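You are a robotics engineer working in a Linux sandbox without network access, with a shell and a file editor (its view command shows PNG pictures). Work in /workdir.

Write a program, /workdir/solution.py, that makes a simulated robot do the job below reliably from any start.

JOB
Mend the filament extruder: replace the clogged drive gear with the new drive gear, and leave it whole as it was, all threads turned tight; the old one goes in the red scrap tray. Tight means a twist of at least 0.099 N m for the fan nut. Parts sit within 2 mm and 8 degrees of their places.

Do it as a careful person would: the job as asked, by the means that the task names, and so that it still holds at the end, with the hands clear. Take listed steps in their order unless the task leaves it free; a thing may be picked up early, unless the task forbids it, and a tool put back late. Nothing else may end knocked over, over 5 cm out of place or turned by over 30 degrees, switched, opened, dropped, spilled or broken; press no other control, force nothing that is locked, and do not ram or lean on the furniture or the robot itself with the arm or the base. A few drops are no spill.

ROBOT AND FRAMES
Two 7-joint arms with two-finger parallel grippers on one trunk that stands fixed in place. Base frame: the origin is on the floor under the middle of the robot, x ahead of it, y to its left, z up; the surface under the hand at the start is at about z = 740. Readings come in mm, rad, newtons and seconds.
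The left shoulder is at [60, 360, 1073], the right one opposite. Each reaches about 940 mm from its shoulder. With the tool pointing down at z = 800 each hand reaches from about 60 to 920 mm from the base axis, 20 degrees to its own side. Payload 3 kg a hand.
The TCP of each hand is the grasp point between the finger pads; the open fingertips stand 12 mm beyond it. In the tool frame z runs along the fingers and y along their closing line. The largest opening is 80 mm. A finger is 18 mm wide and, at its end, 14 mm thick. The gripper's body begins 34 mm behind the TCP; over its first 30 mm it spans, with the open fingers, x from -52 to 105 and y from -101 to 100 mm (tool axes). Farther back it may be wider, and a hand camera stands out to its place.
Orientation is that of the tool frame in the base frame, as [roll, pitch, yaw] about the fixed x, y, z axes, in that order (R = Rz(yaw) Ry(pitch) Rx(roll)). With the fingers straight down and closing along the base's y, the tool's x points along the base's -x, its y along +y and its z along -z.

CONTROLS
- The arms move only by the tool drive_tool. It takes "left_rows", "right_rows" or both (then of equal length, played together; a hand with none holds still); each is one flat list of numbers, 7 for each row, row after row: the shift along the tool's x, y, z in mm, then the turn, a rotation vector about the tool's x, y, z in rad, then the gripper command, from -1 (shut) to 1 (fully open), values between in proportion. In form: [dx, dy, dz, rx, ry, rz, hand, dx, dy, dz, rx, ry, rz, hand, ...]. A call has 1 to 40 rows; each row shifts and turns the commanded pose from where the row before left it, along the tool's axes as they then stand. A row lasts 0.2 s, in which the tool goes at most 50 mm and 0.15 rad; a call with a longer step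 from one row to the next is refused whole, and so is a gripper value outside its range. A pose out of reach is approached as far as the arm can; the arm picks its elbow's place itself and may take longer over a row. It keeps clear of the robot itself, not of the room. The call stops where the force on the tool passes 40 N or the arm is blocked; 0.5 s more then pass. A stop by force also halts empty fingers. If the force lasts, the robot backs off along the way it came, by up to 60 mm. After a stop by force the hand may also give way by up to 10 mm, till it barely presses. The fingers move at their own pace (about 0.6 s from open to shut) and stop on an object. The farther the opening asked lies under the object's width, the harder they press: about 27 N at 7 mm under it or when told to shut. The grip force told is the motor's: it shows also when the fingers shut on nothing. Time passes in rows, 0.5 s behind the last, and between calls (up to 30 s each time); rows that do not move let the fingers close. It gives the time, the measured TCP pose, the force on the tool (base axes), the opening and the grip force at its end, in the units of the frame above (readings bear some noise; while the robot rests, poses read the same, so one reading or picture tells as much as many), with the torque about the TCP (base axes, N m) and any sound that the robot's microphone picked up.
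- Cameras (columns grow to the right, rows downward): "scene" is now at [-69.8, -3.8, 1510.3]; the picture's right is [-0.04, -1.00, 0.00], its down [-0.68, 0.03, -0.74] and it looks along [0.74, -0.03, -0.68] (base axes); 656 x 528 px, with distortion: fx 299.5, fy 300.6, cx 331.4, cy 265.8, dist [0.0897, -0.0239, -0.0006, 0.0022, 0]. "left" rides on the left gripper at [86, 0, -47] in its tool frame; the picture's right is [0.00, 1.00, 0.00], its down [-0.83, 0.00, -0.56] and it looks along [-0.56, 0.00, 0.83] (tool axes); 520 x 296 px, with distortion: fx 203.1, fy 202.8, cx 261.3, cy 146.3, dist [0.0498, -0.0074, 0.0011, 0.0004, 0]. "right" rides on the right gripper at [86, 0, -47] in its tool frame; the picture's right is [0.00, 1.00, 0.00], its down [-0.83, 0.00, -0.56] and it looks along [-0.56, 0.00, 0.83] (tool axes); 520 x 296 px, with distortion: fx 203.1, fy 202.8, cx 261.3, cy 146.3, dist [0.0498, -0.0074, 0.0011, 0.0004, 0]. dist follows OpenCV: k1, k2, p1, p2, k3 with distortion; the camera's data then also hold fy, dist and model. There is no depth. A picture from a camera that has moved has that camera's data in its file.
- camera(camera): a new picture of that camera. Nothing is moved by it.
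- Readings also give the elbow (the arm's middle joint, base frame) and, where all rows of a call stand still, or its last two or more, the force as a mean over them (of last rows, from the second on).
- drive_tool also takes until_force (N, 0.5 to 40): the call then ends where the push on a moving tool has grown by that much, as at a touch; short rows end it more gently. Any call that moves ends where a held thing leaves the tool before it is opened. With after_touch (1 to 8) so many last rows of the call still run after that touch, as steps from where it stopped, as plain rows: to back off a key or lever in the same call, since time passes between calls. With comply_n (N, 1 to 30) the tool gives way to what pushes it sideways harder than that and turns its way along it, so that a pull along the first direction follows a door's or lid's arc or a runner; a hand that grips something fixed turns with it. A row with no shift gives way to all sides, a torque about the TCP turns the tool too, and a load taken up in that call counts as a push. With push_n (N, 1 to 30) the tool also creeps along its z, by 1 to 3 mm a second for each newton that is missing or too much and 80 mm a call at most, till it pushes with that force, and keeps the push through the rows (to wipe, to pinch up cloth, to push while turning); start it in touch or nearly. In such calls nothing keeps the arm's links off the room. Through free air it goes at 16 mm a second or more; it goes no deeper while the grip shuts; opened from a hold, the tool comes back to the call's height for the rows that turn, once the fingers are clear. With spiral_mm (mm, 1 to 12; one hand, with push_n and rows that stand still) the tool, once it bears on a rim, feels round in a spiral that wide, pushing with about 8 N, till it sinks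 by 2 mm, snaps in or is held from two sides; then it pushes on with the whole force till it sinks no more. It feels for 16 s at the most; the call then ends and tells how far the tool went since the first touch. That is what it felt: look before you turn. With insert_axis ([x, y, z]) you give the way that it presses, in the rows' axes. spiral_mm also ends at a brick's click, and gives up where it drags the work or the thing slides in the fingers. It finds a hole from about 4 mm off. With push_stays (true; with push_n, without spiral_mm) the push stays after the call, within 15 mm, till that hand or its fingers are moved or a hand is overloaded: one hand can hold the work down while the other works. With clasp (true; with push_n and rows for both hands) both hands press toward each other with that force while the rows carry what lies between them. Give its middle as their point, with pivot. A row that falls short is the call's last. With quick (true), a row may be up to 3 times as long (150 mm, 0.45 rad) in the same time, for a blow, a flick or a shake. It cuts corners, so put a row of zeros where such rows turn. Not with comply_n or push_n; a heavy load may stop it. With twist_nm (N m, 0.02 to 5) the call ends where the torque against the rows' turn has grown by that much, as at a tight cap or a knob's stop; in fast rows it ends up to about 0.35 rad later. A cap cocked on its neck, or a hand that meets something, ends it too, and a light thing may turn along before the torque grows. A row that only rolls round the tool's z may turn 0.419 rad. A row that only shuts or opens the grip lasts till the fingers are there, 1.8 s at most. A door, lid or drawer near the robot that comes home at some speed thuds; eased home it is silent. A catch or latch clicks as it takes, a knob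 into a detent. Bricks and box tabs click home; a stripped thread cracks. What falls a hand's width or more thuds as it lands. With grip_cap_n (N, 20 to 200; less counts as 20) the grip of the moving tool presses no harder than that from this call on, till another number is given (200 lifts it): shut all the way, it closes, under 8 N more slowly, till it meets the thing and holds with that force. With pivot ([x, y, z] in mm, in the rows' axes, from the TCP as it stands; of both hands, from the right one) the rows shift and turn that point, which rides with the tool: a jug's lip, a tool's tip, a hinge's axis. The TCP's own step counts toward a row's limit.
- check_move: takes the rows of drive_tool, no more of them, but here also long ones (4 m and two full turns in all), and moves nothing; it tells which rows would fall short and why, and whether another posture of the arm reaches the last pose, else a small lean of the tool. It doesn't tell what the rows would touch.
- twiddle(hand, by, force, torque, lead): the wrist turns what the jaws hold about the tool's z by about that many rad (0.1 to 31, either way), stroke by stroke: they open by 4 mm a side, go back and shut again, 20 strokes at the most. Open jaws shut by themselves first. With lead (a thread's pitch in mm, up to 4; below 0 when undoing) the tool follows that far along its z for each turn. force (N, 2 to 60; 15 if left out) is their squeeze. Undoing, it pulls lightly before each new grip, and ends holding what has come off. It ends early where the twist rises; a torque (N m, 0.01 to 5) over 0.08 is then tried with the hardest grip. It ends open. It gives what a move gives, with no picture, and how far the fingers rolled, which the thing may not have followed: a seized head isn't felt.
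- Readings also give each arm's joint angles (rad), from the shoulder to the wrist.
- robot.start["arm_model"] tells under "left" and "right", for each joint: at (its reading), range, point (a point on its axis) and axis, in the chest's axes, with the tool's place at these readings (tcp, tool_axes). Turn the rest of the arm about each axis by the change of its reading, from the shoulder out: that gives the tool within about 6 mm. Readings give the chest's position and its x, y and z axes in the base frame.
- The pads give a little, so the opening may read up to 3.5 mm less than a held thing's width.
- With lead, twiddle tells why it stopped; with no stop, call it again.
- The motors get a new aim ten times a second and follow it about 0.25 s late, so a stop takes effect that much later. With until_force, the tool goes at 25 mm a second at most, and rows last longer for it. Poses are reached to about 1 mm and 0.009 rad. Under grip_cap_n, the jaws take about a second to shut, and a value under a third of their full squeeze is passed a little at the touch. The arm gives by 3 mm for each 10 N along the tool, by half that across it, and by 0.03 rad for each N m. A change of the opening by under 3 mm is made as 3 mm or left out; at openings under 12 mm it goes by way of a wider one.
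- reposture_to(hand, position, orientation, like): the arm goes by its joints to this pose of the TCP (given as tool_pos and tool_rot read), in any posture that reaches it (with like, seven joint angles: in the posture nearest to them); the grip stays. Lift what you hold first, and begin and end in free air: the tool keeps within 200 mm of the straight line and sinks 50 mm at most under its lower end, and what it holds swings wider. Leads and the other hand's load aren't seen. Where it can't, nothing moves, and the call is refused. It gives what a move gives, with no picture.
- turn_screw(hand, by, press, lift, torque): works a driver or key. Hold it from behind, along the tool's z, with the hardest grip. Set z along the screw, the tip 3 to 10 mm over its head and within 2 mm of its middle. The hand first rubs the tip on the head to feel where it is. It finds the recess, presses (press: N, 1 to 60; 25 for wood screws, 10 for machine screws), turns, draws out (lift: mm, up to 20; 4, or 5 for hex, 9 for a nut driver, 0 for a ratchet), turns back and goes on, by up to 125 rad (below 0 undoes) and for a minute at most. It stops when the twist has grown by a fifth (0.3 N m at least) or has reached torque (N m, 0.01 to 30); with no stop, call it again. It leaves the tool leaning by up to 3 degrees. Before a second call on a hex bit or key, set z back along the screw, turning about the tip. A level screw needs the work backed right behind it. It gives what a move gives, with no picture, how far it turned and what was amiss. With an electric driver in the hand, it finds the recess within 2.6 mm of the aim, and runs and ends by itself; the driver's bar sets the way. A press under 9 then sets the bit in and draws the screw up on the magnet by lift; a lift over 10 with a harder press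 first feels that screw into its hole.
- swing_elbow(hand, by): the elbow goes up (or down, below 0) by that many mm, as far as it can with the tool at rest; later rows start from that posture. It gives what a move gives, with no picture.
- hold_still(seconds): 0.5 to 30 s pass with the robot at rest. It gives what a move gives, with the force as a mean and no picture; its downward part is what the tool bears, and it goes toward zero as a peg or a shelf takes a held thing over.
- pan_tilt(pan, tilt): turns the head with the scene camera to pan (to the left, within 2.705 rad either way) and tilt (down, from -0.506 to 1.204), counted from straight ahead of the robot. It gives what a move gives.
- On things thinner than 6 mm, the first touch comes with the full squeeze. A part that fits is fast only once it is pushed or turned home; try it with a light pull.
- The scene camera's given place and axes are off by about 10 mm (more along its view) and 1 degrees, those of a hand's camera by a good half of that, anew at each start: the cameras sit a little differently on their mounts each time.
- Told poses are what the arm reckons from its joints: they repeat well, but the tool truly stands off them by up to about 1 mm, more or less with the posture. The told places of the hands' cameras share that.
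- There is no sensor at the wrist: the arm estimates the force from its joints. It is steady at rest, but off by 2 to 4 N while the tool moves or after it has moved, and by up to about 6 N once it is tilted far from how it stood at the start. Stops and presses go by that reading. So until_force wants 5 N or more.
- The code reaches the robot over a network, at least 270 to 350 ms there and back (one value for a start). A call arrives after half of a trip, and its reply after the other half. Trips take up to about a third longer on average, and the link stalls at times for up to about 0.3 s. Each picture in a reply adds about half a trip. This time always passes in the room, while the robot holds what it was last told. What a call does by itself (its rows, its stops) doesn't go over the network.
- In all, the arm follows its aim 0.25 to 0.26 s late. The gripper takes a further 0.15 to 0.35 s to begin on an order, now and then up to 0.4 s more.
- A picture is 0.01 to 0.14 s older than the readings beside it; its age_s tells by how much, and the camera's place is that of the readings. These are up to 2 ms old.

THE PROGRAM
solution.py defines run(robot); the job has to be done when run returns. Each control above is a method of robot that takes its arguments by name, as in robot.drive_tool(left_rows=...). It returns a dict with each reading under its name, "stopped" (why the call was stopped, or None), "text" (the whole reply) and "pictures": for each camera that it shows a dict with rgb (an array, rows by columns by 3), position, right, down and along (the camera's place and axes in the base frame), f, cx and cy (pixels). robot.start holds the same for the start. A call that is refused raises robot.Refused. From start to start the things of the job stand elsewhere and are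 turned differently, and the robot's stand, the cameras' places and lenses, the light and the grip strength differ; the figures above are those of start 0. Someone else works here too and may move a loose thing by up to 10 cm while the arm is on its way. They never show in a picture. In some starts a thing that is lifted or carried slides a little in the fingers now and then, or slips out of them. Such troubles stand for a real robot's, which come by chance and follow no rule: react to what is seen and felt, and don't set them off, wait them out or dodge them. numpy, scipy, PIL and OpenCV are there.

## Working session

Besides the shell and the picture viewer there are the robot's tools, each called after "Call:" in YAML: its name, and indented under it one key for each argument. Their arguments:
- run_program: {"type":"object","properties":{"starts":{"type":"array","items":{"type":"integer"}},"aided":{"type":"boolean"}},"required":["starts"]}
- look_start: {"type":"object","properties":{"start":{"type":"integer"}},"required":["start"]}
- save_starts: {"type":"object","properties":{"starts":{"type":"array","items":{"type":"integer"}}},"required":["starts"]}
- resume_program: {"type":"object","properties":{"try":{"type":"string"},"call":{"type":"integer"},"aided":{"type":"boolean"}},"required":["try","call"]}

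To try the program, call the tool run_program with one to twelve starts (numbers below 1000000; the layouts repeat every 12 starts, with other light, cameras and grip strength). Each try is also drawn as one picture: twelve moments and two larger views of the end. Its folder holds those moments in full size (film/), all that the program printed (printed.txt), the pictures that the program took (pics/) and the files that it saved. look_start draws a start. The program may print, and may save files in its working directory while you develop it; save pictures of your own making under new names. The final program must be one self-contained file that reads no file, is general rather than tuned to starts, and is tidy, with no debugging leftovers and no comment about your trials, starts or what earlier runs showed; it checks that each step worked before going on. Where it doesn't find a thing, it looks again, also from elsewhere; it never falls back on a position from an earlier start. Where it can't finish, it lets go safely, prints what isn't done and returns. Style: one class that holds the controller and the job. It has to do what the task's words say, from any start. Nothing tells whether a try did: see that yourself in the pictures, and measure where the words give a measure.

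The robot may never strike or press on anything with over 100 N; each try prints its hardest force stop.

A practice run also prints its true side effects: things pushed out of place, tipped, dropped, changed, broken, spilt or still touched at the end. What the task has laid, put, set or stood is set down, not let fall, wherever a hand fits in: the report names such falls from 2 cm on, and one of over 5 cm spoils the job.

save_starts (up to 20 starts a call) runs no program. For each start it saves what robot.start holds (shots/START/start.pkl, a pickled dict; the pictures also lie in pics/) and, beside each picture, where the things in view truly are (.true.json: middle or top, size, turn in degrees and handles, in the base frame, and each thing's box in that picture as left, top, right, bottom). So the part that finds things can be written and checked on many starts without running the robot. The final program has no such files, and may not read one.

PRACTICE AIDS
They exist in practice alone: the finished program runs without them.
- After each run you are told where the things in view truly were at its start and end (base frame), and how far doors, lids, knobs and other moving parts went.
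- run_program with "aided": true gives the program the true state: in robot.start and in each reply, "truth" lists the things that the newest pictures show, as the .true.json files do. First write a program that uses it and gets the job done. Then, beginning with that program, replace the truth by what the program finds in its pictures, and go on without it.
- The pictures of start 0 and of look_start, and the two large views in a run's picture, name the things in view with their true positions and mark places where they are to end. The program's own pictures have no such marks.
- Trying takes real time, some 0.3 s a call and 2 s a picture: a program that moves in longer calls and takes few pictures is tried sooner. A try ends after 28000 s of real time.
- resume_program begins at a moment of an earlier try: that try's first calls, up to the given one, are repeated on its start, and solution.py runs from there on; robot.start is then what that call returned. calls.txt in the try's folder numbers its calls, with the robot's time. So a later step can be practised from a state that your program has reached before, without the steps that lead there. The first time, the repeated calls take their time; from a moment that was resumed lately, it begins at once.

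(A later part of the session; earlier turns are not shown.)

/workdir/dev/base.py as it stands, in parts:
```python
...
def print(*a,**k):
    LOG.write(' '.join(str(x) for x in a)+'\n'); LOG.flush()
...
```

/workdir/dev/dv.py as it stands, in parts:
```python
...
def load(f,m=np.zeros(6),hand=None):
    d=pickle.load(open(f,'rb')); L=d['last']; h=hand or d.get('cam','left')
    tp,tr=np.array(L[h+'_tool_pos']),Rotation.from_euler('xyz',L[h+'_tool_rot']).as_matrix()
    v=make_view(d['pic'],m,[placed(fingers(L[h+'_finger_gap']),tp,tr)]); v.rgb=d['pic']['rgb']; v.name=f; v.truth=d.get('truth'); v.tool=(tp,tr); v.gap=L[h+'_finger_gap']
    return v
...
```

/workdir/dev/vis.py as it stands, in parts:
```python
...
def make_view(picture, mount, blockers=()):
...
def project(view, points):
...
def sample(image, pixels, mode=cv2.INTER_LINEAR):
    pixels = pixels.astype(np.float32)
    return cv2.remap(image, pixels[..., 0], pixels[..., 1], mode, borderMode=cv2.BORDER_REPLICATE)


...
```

View /tmp/a.png

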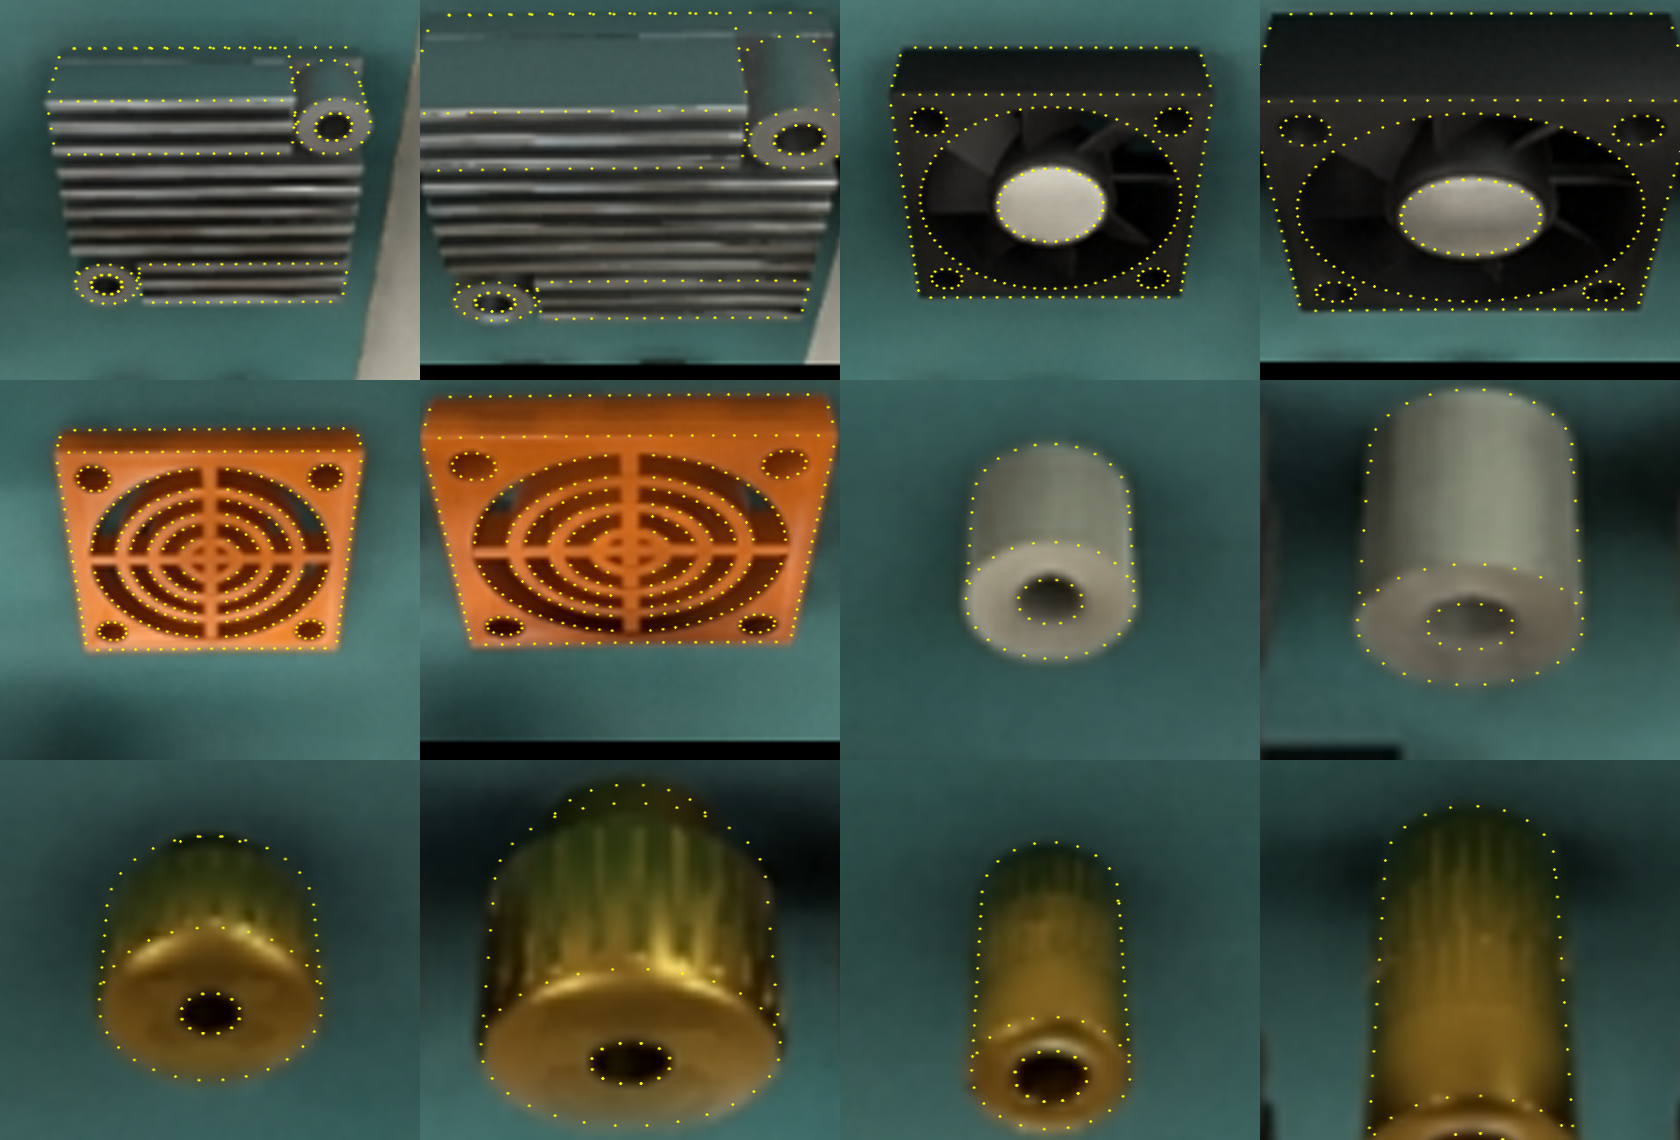

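```bash
cd /workdir; cat > dev/t.py <<'EOF'
from dv import *
import json,glob
s=pickle.load(open('shots/0/start.pkl','rb'))
for h in('left','right'): print([j['range'] for j in s['arm_model'][h]['joints']] if 'joints' in s['arm_model'][h] else s['arm_model'][h])
print([k for k in s])
d=pickle.load(open('runs/008_start7/nut_over.pkl','rb')); print(d['last']['text'])
for k in range(12):
    s=pickle.load(open(f'shots/{k}/start.pkl','rb'))
    C=np.array([t for t in json.load(open(glob.glob(f'shots/{k}/pics/*scene*.true.json')[0]))['things'] if t['name']=='heat sink'][0]['centre']) if 0 else np.array({0:(765,130),1:(765,30),2:(715,-20),4:(665,130),5:(715,80),9:(715,130),10:(665,30),11:(715,180)}.get(k,(715,30)),float)
    o=[]
    for h in('left','right'):
        v=make_view(s['pictures'][h],np.zeros(6))
        g=np.stack(np.meshgrid(np.arange(-100,-80,4),np.arange(-250,140,6),[0]),-1).reshape(1,-1,3)+np.r_[C,748]
        t=np.median(sample(v.image,project(v,g))[0],0); w=np.median(sample(v.image,project(v,g-[60,0,8]))[0],0)
        mag=np.sqrt((v.slope[0]**2+v.slope[1]**2).sum(-1)); o.append(f'{t.round()} {w.round()} n{np.median(sample(mag,project(v,g+[15,0,0]))):.1f}')
    print(k,*o)
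EOF
python3 dev/t.py
```

```text
{'at': [0.11275, -0.33179, 0.11886, 2.29179, 0.04136, 1.17932, 0.20909], 'range': [[-2.86234, 2.86234], [-1.72788, 1.72788], [-2.86234, 2.86234], [0.10472, 3.03687], [-2.86234, 2.86234], [-0.57596, 3.12414], [-3.64774, 2.07694]], 'point': [[60.0, 360.0, 0.0], [60.0, 360.0, 0.0], [-42.3, 371.6, 298.8], [33.6, 353.2, 325.4], [410.9, 269.5, 255.3], [410.9, 269.5, 255.3], [497.0, 251.3, 148.3]], 'axis': [[0.0, 0.0, -1.0], [0.1125, 0.9936, 0.0], [0.3237, -0.0367, -0.9454], [0.2231, 0.974, 0.0386], [-0.9044, 0.192, 0.3812], [0.2078, 0.9782, 0.0004], [-0.0005, -0.0003, 1.0]], 'slides': [False, False, False, False, False, False, False], 'tcp': [497.0, 251.3, 48.3], 'tool_axes': [[-1.0, 0.0003, -0.0005], [0.0003, 1.0, 0.0003], [0.0005, 0.0003, -1.0]]}
{'at': [0.36914, -0.01972, 0.12566, 1.98182, 0.00244, 1.18002, 0.49253], 'range': [[-2.86234, 2.86234], [-1.72788, 1.72788], [-2.86234, 2.86234], [0.10472, 3.03687], [-2.86234, 2.86234], [-0.57596, 3.12414], [-3.64774, 2.07694]], 'point': [[60.0, -360.0, 0.0], [60.0, -360.0, 0.0], [54.2, -362.3, 315.9], [126.8, -323.1, 317.6], [466.9, -139.8, 247.3], [466.9, -139.8, 247.3], [544.4, -98.1, 140.3]], 'axis': [[0.0, 0.0, 1.0], [-0.3608, 0.9326, 0.0], [-0.0185, -0.0071, 0.9998], [-0.4747, 0.8801, -0.0025], [0.814, 0.438, -0.3815], [-0.4739, 0.8806, -0.0002], [-0.0005, -0.0005, -1.0]], 'slides': [False, False, False, False, False, False, False], 'tcp': [544.3, -98.2, 40.3], 'tool_axes': [[-1.0, -0.0012, 0.0005], [-0.0012, 1.0, -0.0005], [-0.0005, -0.0005, -1.0]]}
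['stopped', 'text', 'time', 'left_tool_pos', 'left_tool_rot', 'left_contact_force', 'left_torque', 'left_finger_gap', 'left_grip_force', 'left_joint angles', 'left_elbow', 'right_tool_pos', 'right_tool_rot', 'right_contact_force', 'right_torque', 'right_finger_gap', 'right_grip_force', 'right_joint angles', 'right_elbow', 'chest position', 'chest axes', 'head pan, tilt', 'pictures', 'arm_model']
time: 595.7
left_tool_pos: [698.7, 44.5, 885.6]
left_tool_rot: [3.139, 0.0, -1.747]
left_contact_force: [1.1, 2.9, 1.1]
left_torque: [-0.28, 0.03, 0.15]
left_finger_gap: 15.1
left_grip_force: 26.0
left_joint angles: [0.604, 0.721, -0.182, 1.506, 0.15, 0.93, 1.772]
left_elbow: [289.9, 218.9, 1257.1]
right_tool_pos: [450.2, -330.7, 1000.6]
right_tool_rot: [-3.14, 0.0, 3.14]
right_contact_force: [1.6, -0.8, 0.4]
right_torque: [-0.02, 0.23, 0.08]
right_finger_gap: 23.5
right_grip_force: 0.1
right_joint angles: [0.087, -0.379, -0.012, 2.665, -0.009, 0.855, 0.084]
right_elbow: [20.1, -365.0, 1396.8]
left joints allow a turn about the tool's z of: [5.934, -0.524]
chest position: [0.2, 0.0, 1073.1]
chest axes: [[1.0, 0.0, 0.0], [0.0, 1.0, 0.0], [0.0, 0.0, 1.0]]
head pan, tilt: [-0.082, 0.813]
stops so far: 1, the hardest at 43 N
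0 [57. 93. 88.] [139. 139. 123.] n1.7 [ 64. 101.  96.] [152. 147. 131.] n1.0
1 [57. 93. 96.] [133. 131. 127.] n1.5 [ 74. 112. 113.] [162. 157. 149.] n1.1
2 [40. 65. 65.] [101.  96.  87.] n1.6 [48. 75. 73.] [118. 111. 101.] n2.1
3 [ 58.  95. 102.] [137. 136. 136.] n1.1 [71. 94. 89.] [152. 137. 125.] n1.2
4 [ 55.  93. 100.] [135. 136. 134.] n1.2 [ 59.  98. 102.] [141. 139. 135.] n1.1
5 [64. 98. 92.] [149. 140. 121.] n1.2 [60. 95. 89.] [143. 137. 121.] n1.1
6 [57. 96. 97.] [138. 137. 132.] n1.6 [ 66. 107. 109.] [155. 156. 150.] n1.1
7 [60. 97. 93.] [143. 140. 125.] n1.0 [56. 95. 92.] [131. 134. 121.] n1.0
8 [ 69. 106. 101.] [153. 143. 128.] n1.4 [ 73. 110. 106.] [166. 155. 140.] n1.5
9 [ 71. 117. 115.] [169. 168. 155.] n1.6 [57. 92. 89.] [136. 132. 119.] n1.5
10 [51. 85. 81.] [127. 127. 113.] n2.0 [52. 91. 92.] [131. 136. 129.] n0.9
11 [ 85. 133. 137.] [189. 187. 180.] n1.7 [ 73. 118. 121.] [166. 165. 158.] n1.2
```

```bash
cd /workdir; ls; ls dev runs; cat dev/vis.py
```

```text
dev
pics
runs
shots
solution.py
start0
dev:
base.py
cal.pkl
cal0.py
cal1.py
dv.py
exp1.py
exp10.py
exp11.py
exp2.py
exp3.py
exp4.py
exp5.py
exp6.py
exp7.py
exp8.py
exp9.py
model.pkl
mont.py
refine.py
refine2.py
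t.py
v0.py
v1.py
vis.py

runs:
002_start0
003_start0
004_start0
004_start1
004_start2
004_start7
005_start1
005_start7
006_start1
006_start7
007_start7
008_start7
009_start7
010_start7
011_start7
012_start7
013_start7
from types import SimpleNamespace as Record

import cv2
import numpy as np
from scipy.optimize import least_squares
from scipy.spatial.transform import Rotation

UP = np.array([0.0, 0.0, 1.0])


def turned(vector):
    return Rotation.from_rotvec(vector).as_matrix()


def yawed(angle):
    return turned(UP * angle)


# ---------------------------------------------------------------- shapes

def line(a, b, step=2.0):
    """Points along a straight edge, each with the edge's direction."""
    a, b = np.array(a, float), np.array(b, float)
    length = np.linalg.norm(b - a)
    n = max(2, int(length / step))
    along = (np.arange(n)[:, None] + 0.5) / n
    return np.c_[a + along * (b - a), np.tile((b - a) / length, (n, 1))]


def ring(x, y, z, radius):
    n = max(12, int(radius) * 4)
    a = (np.arange(n) + 0.5) * 2 * np.pi / n
    return np.c_[x + radius * np.cos(a), y + radius * np.sin(a), np.full(n, z), -np.sin(a), np.cos(a), 0 * a]


def box_edges(box, step=2.0):
    low, high = box[0::2], box[1::2]
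    edges = []
    for k in range(3):
        i, j = (k + 1) % 3, (k + 2) % 3
        if high[k] - low[k] > 2.5:
            for u in {low[i], high[i]}:
                for v in {low[j], high[j]}:
                    a, b = np.zeros(3), np.zeros(3)
                    a[[i, j, k]] = u, v, low[k] + 0.7
                    b[[i, j, k]] = u, v, high[k] - 0.7
                    edges.append(line(a, b, step))
    return np.vstack(edges)


def shape(boxes=(), rods=(), marks=(), dull_boxes=(), dull_rods=()):
    """A solid of boxes (x0, x1, y0, y1, z0, z1) and upright rods (x, y, radius, z0, z1).

    Marks are further edges; dull pieces hide what is behind them, but have no edges to go by.
    """
    edges = [np.zeros((0, 6)), *marks, *(box_edges(b) for b in boxes)]
    edges += [ring(x, y, z, r) for x, y, r, *ends in rods for z in ends]
    return Record(edges=np.vstack(edges), sides=list(rods),
                  boxes=np.array([*boxes, *dull_boxes], float).reshape(-1, 6),
                  rods=np.array([*rods, *dull_rods], float).reshape(-1, 5))


def outline(solid, eye):
    edges = [solid.edges]
    for x, y, r, z0, z1 in solid.sides:
        distance = np.hypot(eye[0] - x, eye[1] - y)
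        if distance > 1.5 * r:
            for side in (-1, 1):
                a = np.arctan2(eye[1] - y, eye[0] - x) + side * np.arccos(r / distance)
                u, v = x + r * np.cos(a), y + r * np.sin(a)
                edges.append(line((u, v, z0 + 0.7), (u, v, z1 - 0.7), 1.5))
    return np.vstack(edges)


def hides(solid, points, eye, grow=-0.15):
    """Which of the points the solid hides from the eye (all in the solid's frame)."""
    ray = eye - points
    ray = np.where(abs(ray) < 1e-9, 1e-9, ray)
    hidden = np.zeros(len(points), bool)
    for box in solid.boxes:
        a, b = (box[0::2] - grow - points) / ray, (box[1::2] + grow - points) / ray
        hidden |= np.maximum(np.minimum(a, b).max(1), 0) < np.minimum(np.maximum(a, b).min(1), 1)
    flat = (ray[:, :2] ** 2).sum(1)
    for x, y, r, z0, z1 in solid.rods:
        off = points[:, :2] - (x, y)
        half = (off * ray[:, :2]).sum(1)
        root = np.sqrt(np.maximum(half ** 2 - flat * ((off ** 2).sum(1) - (r + grow) ** 2), 0))
        a, b = (z0 - grow - points[:, 2]) / ray[:, 2], (z1 + grow - points[:, 2]) / ray[:, 2]
        enter = np.maximum(np.maximum((-half - root) / flat, np.minimum(a, b)), 0)
        hidden |= enter < np.minimum(np.minimum((-half + root) / flat, np.maximum(a, b)), 1)
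    return hidden


def placed(solid, pos, rot):
    return Record(solid=solid, pos=np.array(pos, float), rot=rot)


def covered(things, points, eye, grow):
    hidden = np.zeros(len(points), bool)
    for t in things:
        hidden |= hides(t.solid, (points - t.pos) @ t.rot, (eye - t.pos) @ t.rot, grow)
    return hidden


def fingers(gap):
    boxes = []
    for side in (-1, 1):
        for width, inner, outer, back, front in ((10, -0.5, 15, -9, 12.5), (13, 4, 27, -45, -6)):
            boxes.append((-width, width, *sorted((side * (gap / 2 + inner), side * (gap / 2 + outer))), back, front))
    return shape(dull_boxes=boxes)


# ---------------------------------------------------------------- pictures

def make_view(picture, mount, blockers=()):
    image = cv2.GaussianBlur(picture["rgb"].astype(np.float32), (0, 0), 0.6)
    axes = np.array([picture["right"], picture["down"], picture["along"]]).T
    view = Record(image=image, blockers=list(blockers), dist=np.array(picture["dist"], float),
                  slope=(cv2.Sobel(image, -1, 1, 0) / 8, cv2.Sobel(image, -1, 0, 1) / 8),
                  lens=np.array([[picture["f"], 0, picture["cx"]], [0, picture["fy"], picture["cy"]], [0, 0, 1]]),
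                  told=(np.array(picture["position"], float), Rotation.from_matrix(axes).as_matrix()))
    return remount(view, mount)


def remount(view, mount):
    """Puts the camera where it sits by the mount's error: a shift and a turn in its own axes."""
    pos, axes = view.told
    view.eye, view.axes = pos + axes @ mount[:3], axes @ turned(mount[3:])
    return view


def project(view, points):
    local = (points - view.eye) @ view.axes
    depth = np.maximum(local[..., 2], 1.0)
    x, y = local[..., 0] / depth, local[..., 1] / depth
    k1, k2, p1, p2, k3 = view.dist
    r = np.minimum(x * x + y * y, 3.5)
    gain = 1 + r * (k1 + r * (k2 + r * k3))
    flat = np.stack([x * gain + 2 * p1 * x * y + p2 * (r + 2 * x * x),
                     y * gain + 2 * p2 * x * y + p1 * (r + 2 * y * y)], -1)
    return flat * np.diag(view.lens)[:2] + view.lens[:2, 2]


def on_level(view, pixels, z):
    flat = cv2.undistortPoints(np.array(pixels, float).reshape(-1, 1, 2), view.lens, view.dist).reshape(-1, 2)
    rays = np.c_[flat, np.ones(len(flat))] @ view.axes.T
    return view.eye + rays * (z - view.eye[2]) / np.minimum(rays[:, 2:], -1e-3)


def sample(image, pixels, mode=cv2.INTER_LINEAR):
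    pixels = pixels.astype(np.float32)
    return cv2.remap(image, pixels[..., 0], pixels[..., 1], mode, borderMode=cv2.BORDER_REPLICATE)


def in_picture(view, pixels):
    height, width = view.image.shape[:2]
    return (pixels > 2).all(-1) & (pixels < (width - 3, height - 3)).all(-1)


def seen_edges(view, thing, others=()):
    """The thing's edge points that show in the view, with their pixels and the normals there."""
    eye = (view.eye - thing.pos) @ thing.rot
    edges = outline(thing.solid, eye)
    edges = edges[~hides(thing.solid, edges[:, :3], eye)]
    points = edges[:, :3] @ thing.rot.T + thing.pos
    pixels = project(view, points)
    shows = in_picture(view, pixels) & ~covered([*others, *view.blockers], points, view.eye, 0.5)
    edges, points, pixels = edges[shows], points[shows], pixels[shows]
    along = project(view, points + 0.1 * edges[:, 3:] @ thing.rot.T) - pixels
    return edges[:, :3], pixels, along[:, ::-1] * (1, -1) / (np.linalg.norm(along, axis=1)[:, None] + 1e-9)


def edge_score(view, pixels, normals):
    """How well rows of pixels lie on edges of the picture that run the expected way."""
    gx, gy = (sample(slope, pixels) for slope in view.slope)
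    nx, ny = normals[..., :1].astype(np.float32), normals[..., 1:].astype(np.float32)
    across = np.sqrt(((gx * nx + gy * ny) ** 2).sum(-1))
    along = np.sqrt(((gx * ny - gy * nx) ** 2).sum(-1))
    return ((across - 0.6 * along) / (across + along + 10)).mean(-1)


def nearest_edges(view, pixels, normals, reach):
    """Where the picture has an edge along each normal, and how much that is worth."""
    steps = np.arange(-reach - 1, reach + 1.01, 0.5)
    track = pixels[:, None] + steps[:, None] * normals[:, None]
    aside = (normals[:, ::-1] * (0.8, -0.8))[:, None]
    colours = sum(sample(view.image, track + k * aside, cv2.INTER_CUBIC) for k in (-1, 0, 1)) / 3
    slope = np.linalg.norm(colours[:, 2:] - colours[:, :-2], axis=2)
    before, peak, after, steps = slope[:, :-2], slope[:, 1:-1], slope[:, 2:], steps[2:-2]
    merit = (peak >= before) * (peak >= after) * np.minimum(peak, 60) * np.exp(-(steps / reach) ** 2)
    best = np.arange(len(pixels)), merit.argmax(1)
    bend = np.minimum(before[best] - 2 * peak[best] + after[best], -1e-6)
    weight = np.clip((peak[best] - 3) / 15, 0, 1) * (merit[best] > 0)
    offset = np.where(weight > 0, steps[best[1]] + 0.25 * (before[best] - after[best]) / bend, 0)
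    return pixels + offset[:, None] * normals, weight


def match(view, thing, others=()):
    _, pixels, normals = seen_edges(view, thing, others)
    return float(edge_score(view, pixels[None], normals)[0]) if len(pixels) > 12 else -1.0


def search(view, thing, others, span, step=0.7, turns=(0.0,)):
    """The level shift and turn of the thing, within the span, that fits the picture best."""
    steps = np.arange(-round(span / step), round(span / step) + 1) * step
    shifts = np.array([(x, y, 0) for x in steps for y in steps])
    best, score = thing, -1.0
    for turn in turns:
        trial = placed(thing.solid, thing.pos, yawed(turn) @ thing.rot)
        points, pixels, normals = seen_edges(view, trial, others)
        if len(points) > 12:
            some = slice(None, None, 1 + len(points) // 200)
            scores = edge_score(view, project(view, points[some] @ trial.rot.T + trial.pos + shifts[:, None]), normals[some])
            if scores.max() > score:
                best, score = placed(thing.solid, thing.pos + shifts[scores.argmax()], trial.rot), scores.max()
    return best


def refine(view, thing, others, slack, frame=np.eye(3), reaches=(2.0, 1.5, 1.2)):
    """Pulls the thing's edges onto the picture's; slack is how far it may shift and turn along the frame's axes."""
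    change = np.zeros(6)
    for reach in reaches:
        moved = placed(thing.solid, thing.pos + frame @ change[:3], turned(frame @ change[3:]) @ thing.rot)
        points, pixels, normals = seen_edges(view, moved, others)
        if len(points) <= 12:
            break
        found, weight = nearest_edges(view, pixels, normals, reach)
        arms = points @ moved.rot.T
        pull = np.stack([((project(view, moved.pos + arms + 0.01 * e) - pixels) * normals).sum(1) for e in np.eye(3)], 1)
        slopes = 100 * np.c_[pull @ frame, np.cross(arms, pull) @ frame]
        miss, prior, step = ((found - pixels) * normals).sum(1), 1 / np.square(slack), np.zeros(6)
        for _ in range(6):
            trust = weight / (1 + ((miss - slopes @ step) / (reach / 3)) ** 2)
            step = np.linalg.solve(slopes.T @ (slopes * trust[:, None]) + np.diag(prior), slopes.T @ (trust * miss) - prior * change)
        change += step
    moved = placed(thing.solid, thing.pos + frame @ change[:3], turned(frame @ change[3:]) @ thing.rot)
    moved.score = match(view, moved, others)
    return moved


# ---------------------------------------------------------------- the kit
# The station's frame: origin on the board under the motor shaft, x away from the nozzle, z up.

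STUDS = ((-15.5, 15.5), (15.5, -15.5))
STUD_TOP, SHAFT_TOP, MAT = 106.0, 60.0, 0.55
MAT_BOX = (-108.4, 187.8, -257.8, 257.8, MAT, MAT)
CORNERS = [(a, b) for a in (1, -1) for b in (1, -1)]
RAILS = [(90.3, 140.3, y - 4, y + 4, MAT, 7.4) for y in (74, 96, 144, 166, 214, 236)]
CRADLE = [(*sorted((a * x0, a * x1)), *sorted((b * y0, b * y1)), MAT, 21.8) for a, b in CORNERS
          for x0, x1, y0, y1 in ((7.7, 27.4, 21.8, 27.4), (21.8, 27.4, 7.7, 21.8))]
STATION = shape(
    boxes=[*CRADLE, *RAILS, (-26.7, -21.3, -17.7, 4.6, 40, 55.8), (-19.4, 10.1, -19.7, -10.9, 40, 48.7),
           (-45.9, -34.1, -12.7, 0.7, MAT, 38), (-69.6, -58.1, -13.4, 5.5, 39.4, 53.2), (-19.1, -12.8, -42.2, -20, 41.1, 48.6)],
    rods=[(-30, -130, 8.8, MAT, 3.0), *((x, y, *r) for x, y in STUDS for r in ((4.3, 40, 63), (1.7, 63, 103.5)))],
    marks=[box_edges(MAT_BOX, 6), box_edges((-105, -92.5, 149.6, 250.2, MAT, MAT), 4), box_edges((-21, 21, -21, 21, 39.4, 39.4))],
    dull_boxes=[(-20.6, 20.6, -20.6, 20.6, 0, 39.3), (-54, -26.8, -15, 1.5, 39, 56), (-59, -54, -10, -4, 44, 50),
                (-77, -69.7, -10, -4, 43, 50)],
    dull_rods=[(-30, -130, 2.5, 3, 14), (0, 0, 2.5, 40, SHAFT_TOP)])


def grille(radius):
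    edges = ring(0, 0, 5, radius)
    return edges[(abs(edges[:, :2]) > 1.4).all(1)]


GUARD = shape([(-20, 20, -20, 20, 0, 5)], marks=[*(grille(r) for r in (17.2, 13.7, 11.7, 9.2, 7.2, 4.7)),
                                                 *(ring(15.5 * a, 15.5 * b, 5, 2.15) for a, b in CORNERS)])
FAN = shape([(-20, 20, -20, 20, 0, 10)], marks=[ring(0, 0, 10, 7.3), ring(0, 0, 10, 7.3), ring(0, 0, 10, 18),
                                                *(ring(15.5 * a, 15.5 * b, 10, 2.3) for a, b in CORNERS)])
SINK = shape([(-19.9, -11, -20, 10.5, 0, 11), (11, 19.9, -10.5, 20, 0, 11)], rods=[(x, y, 4.6, 3, 11) for x, y in STUDS],
             marks=[*(ring(x, y, 11, 2.3) for x, y in STUDS for _ in range(2)), box_edges((-20, 20, -20, 20, 0, 0))],
             dull_boxes=[(-11, 11, -20, 20, 0, 11), (-20, 20, -20, 20, 0, 3)])
SPACER = shape(rods=[(0, 0, 6, 0, 10)], marks=[ring(0, 0, 10, 2.3)])
NUT = shape(rods=[(0, 0, 7.9, 3.2, 12.4), (0, 0, 5, 0, 3.2)], marks=[ring(0, 0, 13, 2.1)] * 2)
GEAR = shape(rods=[(0, 0, 5.9, 0, 20.8)], marks=[ring(0, 0, 21, 2.7)] * 2)
```

```bash
cd /workdir; cat dev/base.py; cat dev/dv.py; cat dev/refine.py
```

```text
import numpy as np, cv2, pickle, os
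from scipy.spatial.transform import Rotation as Rot

def Rz(a): return Rot.from_euler('z',a).as_matrix()
DOWN=np.diag([-1.,1.,-1.])
def down(yaw=0.,pitch=0.):
    return Rz(yaw)@Rot.from_euler('y',pitch).as_matrix()@DOWN
Z=lambda z:np.array([0,0,float(z)])
LOG=open('log.txt','w')
def print(*a,**k):
    LOG.write(' '.join(str(x) for x in a)+'\n'); LOG.flush()
class Base:
    def __init__(s,robot,h='left'):
        s.robot=robot; s.last=robot.start; s.h=h
        s.grip={h:(-1 if s.last[h+'_grip_force']>8 else s.last[h+'_finger_gap']/40-1) for h in('left','right')}
        s.cmd={h:s.pose(h) for h in('left','right')}
        s.q=[]
    def note(s,r):
        if 'left_tool_pos' in r: s.last=r
        return r
    def pose(s,h=None):
        h=h or s.h
        return np.array(s.last[h+'_tool_pos'],float), Rot.from_euler('xyz',s.last[h+'_tool_rot']).as_matrix()
    def to(s,p=None,R=None,step=45,w=None,turn=0.14):
        h=s.h;p0,R0=s.cmd[h]
        p=p0 if p is None else np.array(p,float); R=R0 if R is None else R
        if w is not None: s.grip[h]=w/40-1
        v=Rot.from_matrix(R0.T@R).as_rotvec()
        n=int(max(1,np.ceil(np.linalg.norm(p-p0)/step),np.ceil(np.linalg.norm(v)/turn)))
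        Rc=R0
        for i in range(n):
            s.q.append(list(Rc.T@((p-p0)/n))+list(v/n)+[s.grip[h]])
            Rc=Rc@Rot.from_rotvec(v/n).as_matrix()
        s.cmd[h]=(p,R); return s
    def up(s,dz,step=20): return s.to(s.cmd[s.h][0]+Z(dz),step=step)
    def roll(s,yaw,dz=0.,rate=0.41):
        n=int(np.ceil(abs(yaw)/rate)); p,R=s.cmd[s.h]
        s.q+=[[0,0,-dz/n,0,0,-yaw/n,s.grip[s.h]]]*n
        s.cmd[s.h]=(p+Z(dz),Rz(yaw)@R); return s
    def hand(s,w):
        s.grip[s.h]=w/40-1; s.q.append([0]*6+[s.grip[s.h]]); return s
    def wait(s,n=1):
        s.q+=[[0]*6+[s.grip[s.h]]]*n; return s
    def go(s,tag='',**kw):
        rows,s.q=s.q,[];h=s.h
        for i in range(0,len(rows),40):
            r=s.note(s.robot.drive_tool(**{h+'_rows':[float(x) for row in rows[i:i+40] for x in row]},**kw))
            if r['stopped']: break
        s.say(tag)
        p,R=s.pose()
        if r['stopped'] or 'push_n' in kw or np.linalg.norm(p-s.cmd[h][0])>4 or Rot.from_matrix(R@s.cmd[h][1].T).magnitude()>0.05:
            s.cmd[h]=(p,R); print('   resync')
        return r
    def shot(s,name,c=None,*names):
        c=c or s.h
        r=s.robot.camera(camera=c)
        d=dict(pic=r['pictures'][c],last={k:v for k,v in s.last.items() if k not in('pictures','arm_model')},truth=r.get('truth'),cam=c)
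        pickle.dump(d,open(name+'.pkl','wb'))
        s.truth=r.get('truth') or []
        return r
    def say(s,tag):
        r=s.last;h=s.h;p,R=s.pose()
        print(tag,'t',r['time'],'p',r[h+'_tool_pos'],'e',np.round(p-s.cmd[h][0],1),np.round(1000*Rot.from_matrix(R@s.cmd[h][1].T).as_rotvec()),'F',r[h+'_contact_force'],'T',r[h+'_torque'],'gap',r[h+'_finger_gap'],'gf',r[h+'_grip_force'],'q7',r[h+'_joint angles'][6],flush=True)
        for l in r['text'].split('\n'):
            if not l.startswith(('time','left_','right_','chest','head','left joints','right joints','stops so')): print('   >>',l)
    def tr(s,*names):
        for t in s.truth:
            if any(n in t['name'] for n in names): print('   T',t['name'],t.get('centre'),t.get('yaw'),t.get('tilt'),t.get('foot_top_z'))
import sys,pickle; sys.path.insert(0,'/workdir/dev')
from vis import *
np.set_printoptions(precision=2,suppress=True,linewidth=150)
def load(f,m=np.zeros(6),hand=None):
    d=pickle.load(open(f,'rb')); L=d['last']; h=hand or d.get('cam','left')
    tp,tr=np.array(L[h+'_tool_pos']),Rotation.from_euler('xyz',L[h+'_tool_rot']).as_matrix()
    v=make_view(d['pic'],m,[placed(fingers(L[h+'_finger_gap']),tp,tr)]); v.rgb=d['pic']['rgb']; v.name=f; v.truth=d.get('truth'); v.tool=(tp,tr); v.gap=L[h+'_finger_gap']
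    return v
def draw(v,things,sc=3,c=None,size=(600,700)):
    if c is None: M=np.array([[sc,0,0],[0,sc,0.]]); size=(int(v.rgb.shape[1]*sc),int(v.rgb.shape[0]*sc))
    else:
        c=project(v,np.array(c,float)); M=np.array([[sc,0,size[0]/2-sc*c[0]],[0,sc,size[1]/2-sc*c[1]]])
    im=cv2.warpAffine(v.rgb,M,size,flags=cv2.INTER_CUBIC)
    for k,t in enumerate(things):
        for q in seen_edges(v,t,things[:k]+things[k+1:])[1]: cv2.circle(im,tuple(np.round((q*sc+M[:,2])*16).astype(int)),12,(0,255,0) if k%2 else (255,255,0),-1,cv2.LINE_AA,4)
    return im
def sheet(ims,cols,out='/tmp/a.png'):
    ims=list(ims)+[ims[0]*0]*(-len(ims)%cols)
    cv2.imwrite(out,np.vstack([np.hstack(ims[i:i+cols]) for i in range(0,len(ims),cols)])[:,:,::-1])
def rect(v,C,z,hx,hy,sc,st=10):
    X,Y=np.meshgrid(np.arange(hx[1],hx[0],-1/sc),np.arange(hy[1],hy[0],-1/sc),indexing='ij')
    im=sample(v.rgb,project(v,np.stack([X+C[0],Y+C[1],0*X+z],-1)),cv2.INTER_CUBIC); o=im.copy()
    for k in range(int(np.ceil(hx[0]/st))*st,int(hx[1])+1,st):
        r=int(round((hx[1]-k)*sc)); cv2.line(o,(0,r),(o.shape[1],r),(255,255,0),1); cv2.putText(im,str(k),(0,r),0,0.35,(255,255,255))
    for k in range(int(np.ceil(hy[0]/st))*st,int(hy[1])+1,st):
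        c=int(round((hy[1]-k)*sc)); cv2.line(o,(c,0),(c,o.shape[0]),(255,255,0),1); cv2.putText(im,str(k),(c,10),0,0.35,(255,255,255))
    return cv2.addWeighted(o,0.2,im,0.8,0)
from dv import *
from scipy.sparse import lil_matrix
P0=dict(co=27.3,ci=22.3,cs=8,ch=22,pl=20.5,pz=40,wx0=-26.2,wx1=-21.5,wy0=-18.2,wy1=4.4,wz=55,ax0=-20.,ax1=9.,ay0=-18,ay1=-11.5,az=48,
 sx0=-46.6,sx1=-34.5,sy0=-12.5,sy1=.5,bx0=-70,bx1=-58.7,by0=-14,by1=5.5,bz0=41,bz1=53,postr=4.2,studr=1.7,tip=104,
 rx0=91,rx1=141,rw=4,rg=11,ry=85,rp=70,rh=7,lx0=-105,lx1=-93,ly0=150,ly1=251,px=-30,py=-130,pr=8.5,ph=2.5,ex0=-110,ex1=190,ey0=-260,ey1=260,
 vx0=-19,vx1=-13,vy=-43,vz0=42,vz1=48)
def prims(p):
    g=Record(**p); B=[]
    for a in(1,-1):
        for b in(1,-1):
            B+=[(*sorted((a*g.cs,a*g.co)),*sorted((b*g.ci,b*g.co)),0,g.ch),(*sorted((a*g.ci,a*g.co)),*sorted((b*g.cs,b*g.ci)),0,g.ch)]
    B+=[(-g.pl,g.pl,-g.pl,g.pl,g.pz,g.pz),(g.wx0,g.wx1,g.wy0,g.wy1,40,g.wz),(g.ax0,g.ax1,g.ay0,g.ay1,40,g.az),(g.sx0,g.sx1,g.sy0,g.sy1,0,38),(g.bx0,g.bx1,g.by0,g.by1,g.bz0,g.bz1),(g.vx0,g.vx1,g.vy,-20,g.vz0,g.vz1)]
    B+=[(g.rx0,g.rx1,g.ry+k*g.rp+s*g.rg-g.rw,g.ry+k*g.rp+s*g.rg+g.rw,0,g.rh) for k in range(3) for s in(1,-1)]
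    B+=[(g.lx0,g.lx1,g.ly0,g.ly1,0,0),(g.ex0,g.ex1,g.ey0,g.ey1,0,0)]
    R=[(s*15.5,-s*15.5,r,a,b) for s in(1,-1) for r,a,b in((g.postr,40,63),(g.studr,63,g.tip))]+[(g.px,g.py,g.pr,0,g.ph)]
    return B,R
DULL=[(-20.4,20.4,-20.4,20.4,0,39.9),(-54,-26.5,-15,1.5,39,56),(-59,-54,-10,-4,44,50)]
def station(p):
    B,R=prims(p); return shape([b for b in B if b[4]!=b[5]],R,marks=[box_edges(b,2 if b[1]-b[0]<100 else 5) for b in B if b[4]==b[5]],dull_boxes=DULL)
def arcs(r,z):
    c=ring(0,0,z,r); return c[(abs(c[:,:2])>1.4).all(1)]
GUARD=shape([(-20,20,-20,20,0,5)],marks=[arcs(r,5) for r in(17.5,13.35,11.65,8.85,7.15,4.35)]+[ring(a*15.5,b*15.5,5,2.5) for a in(1,-1) for b in(1,-1)])
def dull(stage):
    B=[(-20,20,-20,20,z0,z1) for z0,z1,k in((63,74,1),(84,94,3)) if stage>=k]
    R=[(s*15.5,-s*15.5,r,z0,z1) for s in(1,-1) for r,z0,z1,k in((6,74,84,2),(8,99,112,5)) if stage>=k]+[(0,0,6,40,61)]
    return shape(dull_boxes=B,dull_rods=R)
if __name__=='__main__':
    cal=pickle.load(open('dev/cal.pkl','rb')); V=[]
    for s in(0,1,2,7):
        for i in range(7): V.append((load(f'runs/004_start{s}/v{i}.pkl',cal[s][:6]),cal[s][6:8],5))
    for s,off in((1,(-.5,-.3)),(7,(-1.2,-.5))):
        x=cal['b%d'%s]
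        for n,st in[('g%d'%i,0) for i in range(6)]+[('h%d'%i,1) for i in range(3)]+[('s0',4),('s1',4),('fan_gone',2)]: V.append((load(f'runs/006_start{s}/{n}.pkl',x[:6]),x[6:8]+off,st))
    p=dict(P0); keys=list(p); X=np.zeros((len(V),6))
    def pose(k,x): return np.r_[V[k][1],748]+x[:3],turned(x[3:])
    for it,reach in enumerate((3,2.5,2,1.5,1.5,1.5)):
        S=station(p); rows=[]
        for k,(v,C,st) in enumerate(V):
            c,R=pose(k,X[k]); T=[placed(S,c,R),placed(dull(st),c,R)]+([placed(GUARD,c+R@[0,0,94],R)] if st>=4 else [])
            for j in(0,2)[:len(T)-1]:
                L,uv,n=seen_edges(v,T[j],T[:j]+T[j+1:]); q,w=nearest_edges(v,uv,n,reach if j==0 else 1.5); L=L+[0,0,94*(j==2)]
                D=np.zeros((len(L),3,len(keys)))
                if j==0:
                    B,Rd=prims(p); B=np.array(B,float); Rd=np.array(Rd,float)
                    for i,key in enumerate(keys):
                        B2,R2=prims({**p,key:p[key]+.01}); dB=(np.array(B2)-B)*100; dR=(np.array(R2)-Rd)*100
                        for b,d in zip(B,dB):
                            if d.any():
                                ins=((L>=b[0::2]-1e-6)&(L<=b[1::2]+1e-6)).all(1)
                                for c6 in np.nonzero(d)[0]: D[ins&(abs(L[:,c6//2]-b[c6])<1e-6),c6//2,i]=d[c6]
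                        for r,d in zip(Rd,dR):
                            if d.any():
                                o=L[:,:2]-r[:2]; ins=abs(np.hypot(*o.T)-r[2])<1e-6
                                D[ins,:2,i]=d[:2]+d[2]*o[ins]/r[2]; D[ins&(abs(L[:,2]-r[4])<1e-6),2,i]=d[4]
                W=L@R.T+c; G=np.stack([((project(v,W+e*.01)-uv)*n).sum(1)*100 for e in np.eye(3)],1)
                J=np.zeros((len(L),len(keys)+6*len(V))); J[:,:len(keys)]=np.einsum('ni,nik->nk',G,D)
                J[:,len(keys)+6*k:len(keys)+6*k+6]=np.c_[G,np.cross(W-c,G)]
                rows.append((J,((q-uv)*n).sum(1),w*(np.where(abs(L[:,:2]).max(1)>109,.4,1))))
        J,r,w=(np.concatenate(a) for a in zip(*rows)); d=np.zeros(J.shape[1])
        pri=np.r_[np.full(len(keys),1/3.),np.tile([1/1.,1/1.,1/1.,1/.004,1/.004,1/.004],len(V))]**2; cur=np.r_[[p[k]-P0[k] for k in keys],X.ravel()]
        for _ in range(6):
            ww=w/(1+((r-J@d)/(reach/4))**2)/0.6**2; H=J.T@(J*ww[:,None])+np.diag(pri); d=np.linalg.solve(H,J.T@(ww*r)-pri*cur)
        for i,k in enumerate(keys): p[k]+=d[i]
        X+=d[len(keys):].reshape(-1,6); print(it,np.median(abs(r-J@d)[w>.3]))
    print({k:round(float(x),2) for k,x in p.items()}); print('view pose sd',X.std(0)*[1,1,1,1e3,1e3,1e3],X.mean(0)*[1,1,1,1e3,1e3,1e3])
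    pickle.dump(p,open('dev/model.pkl','wb')); S=station(p); ims=[]
    for k in(3,40,43,44,45,48):
        v,C,st=V[k]; c,R=pose(k,X[k]); ims.append(draw(v,[placed(S,c,R),placed(dull(st),c,R)]+([placed(GUARD,c+R@[0,0,94],R)] if st>=4 else []),3.4,c+[-15,0,45],(560,660)))
    sheet(ims,3)
```

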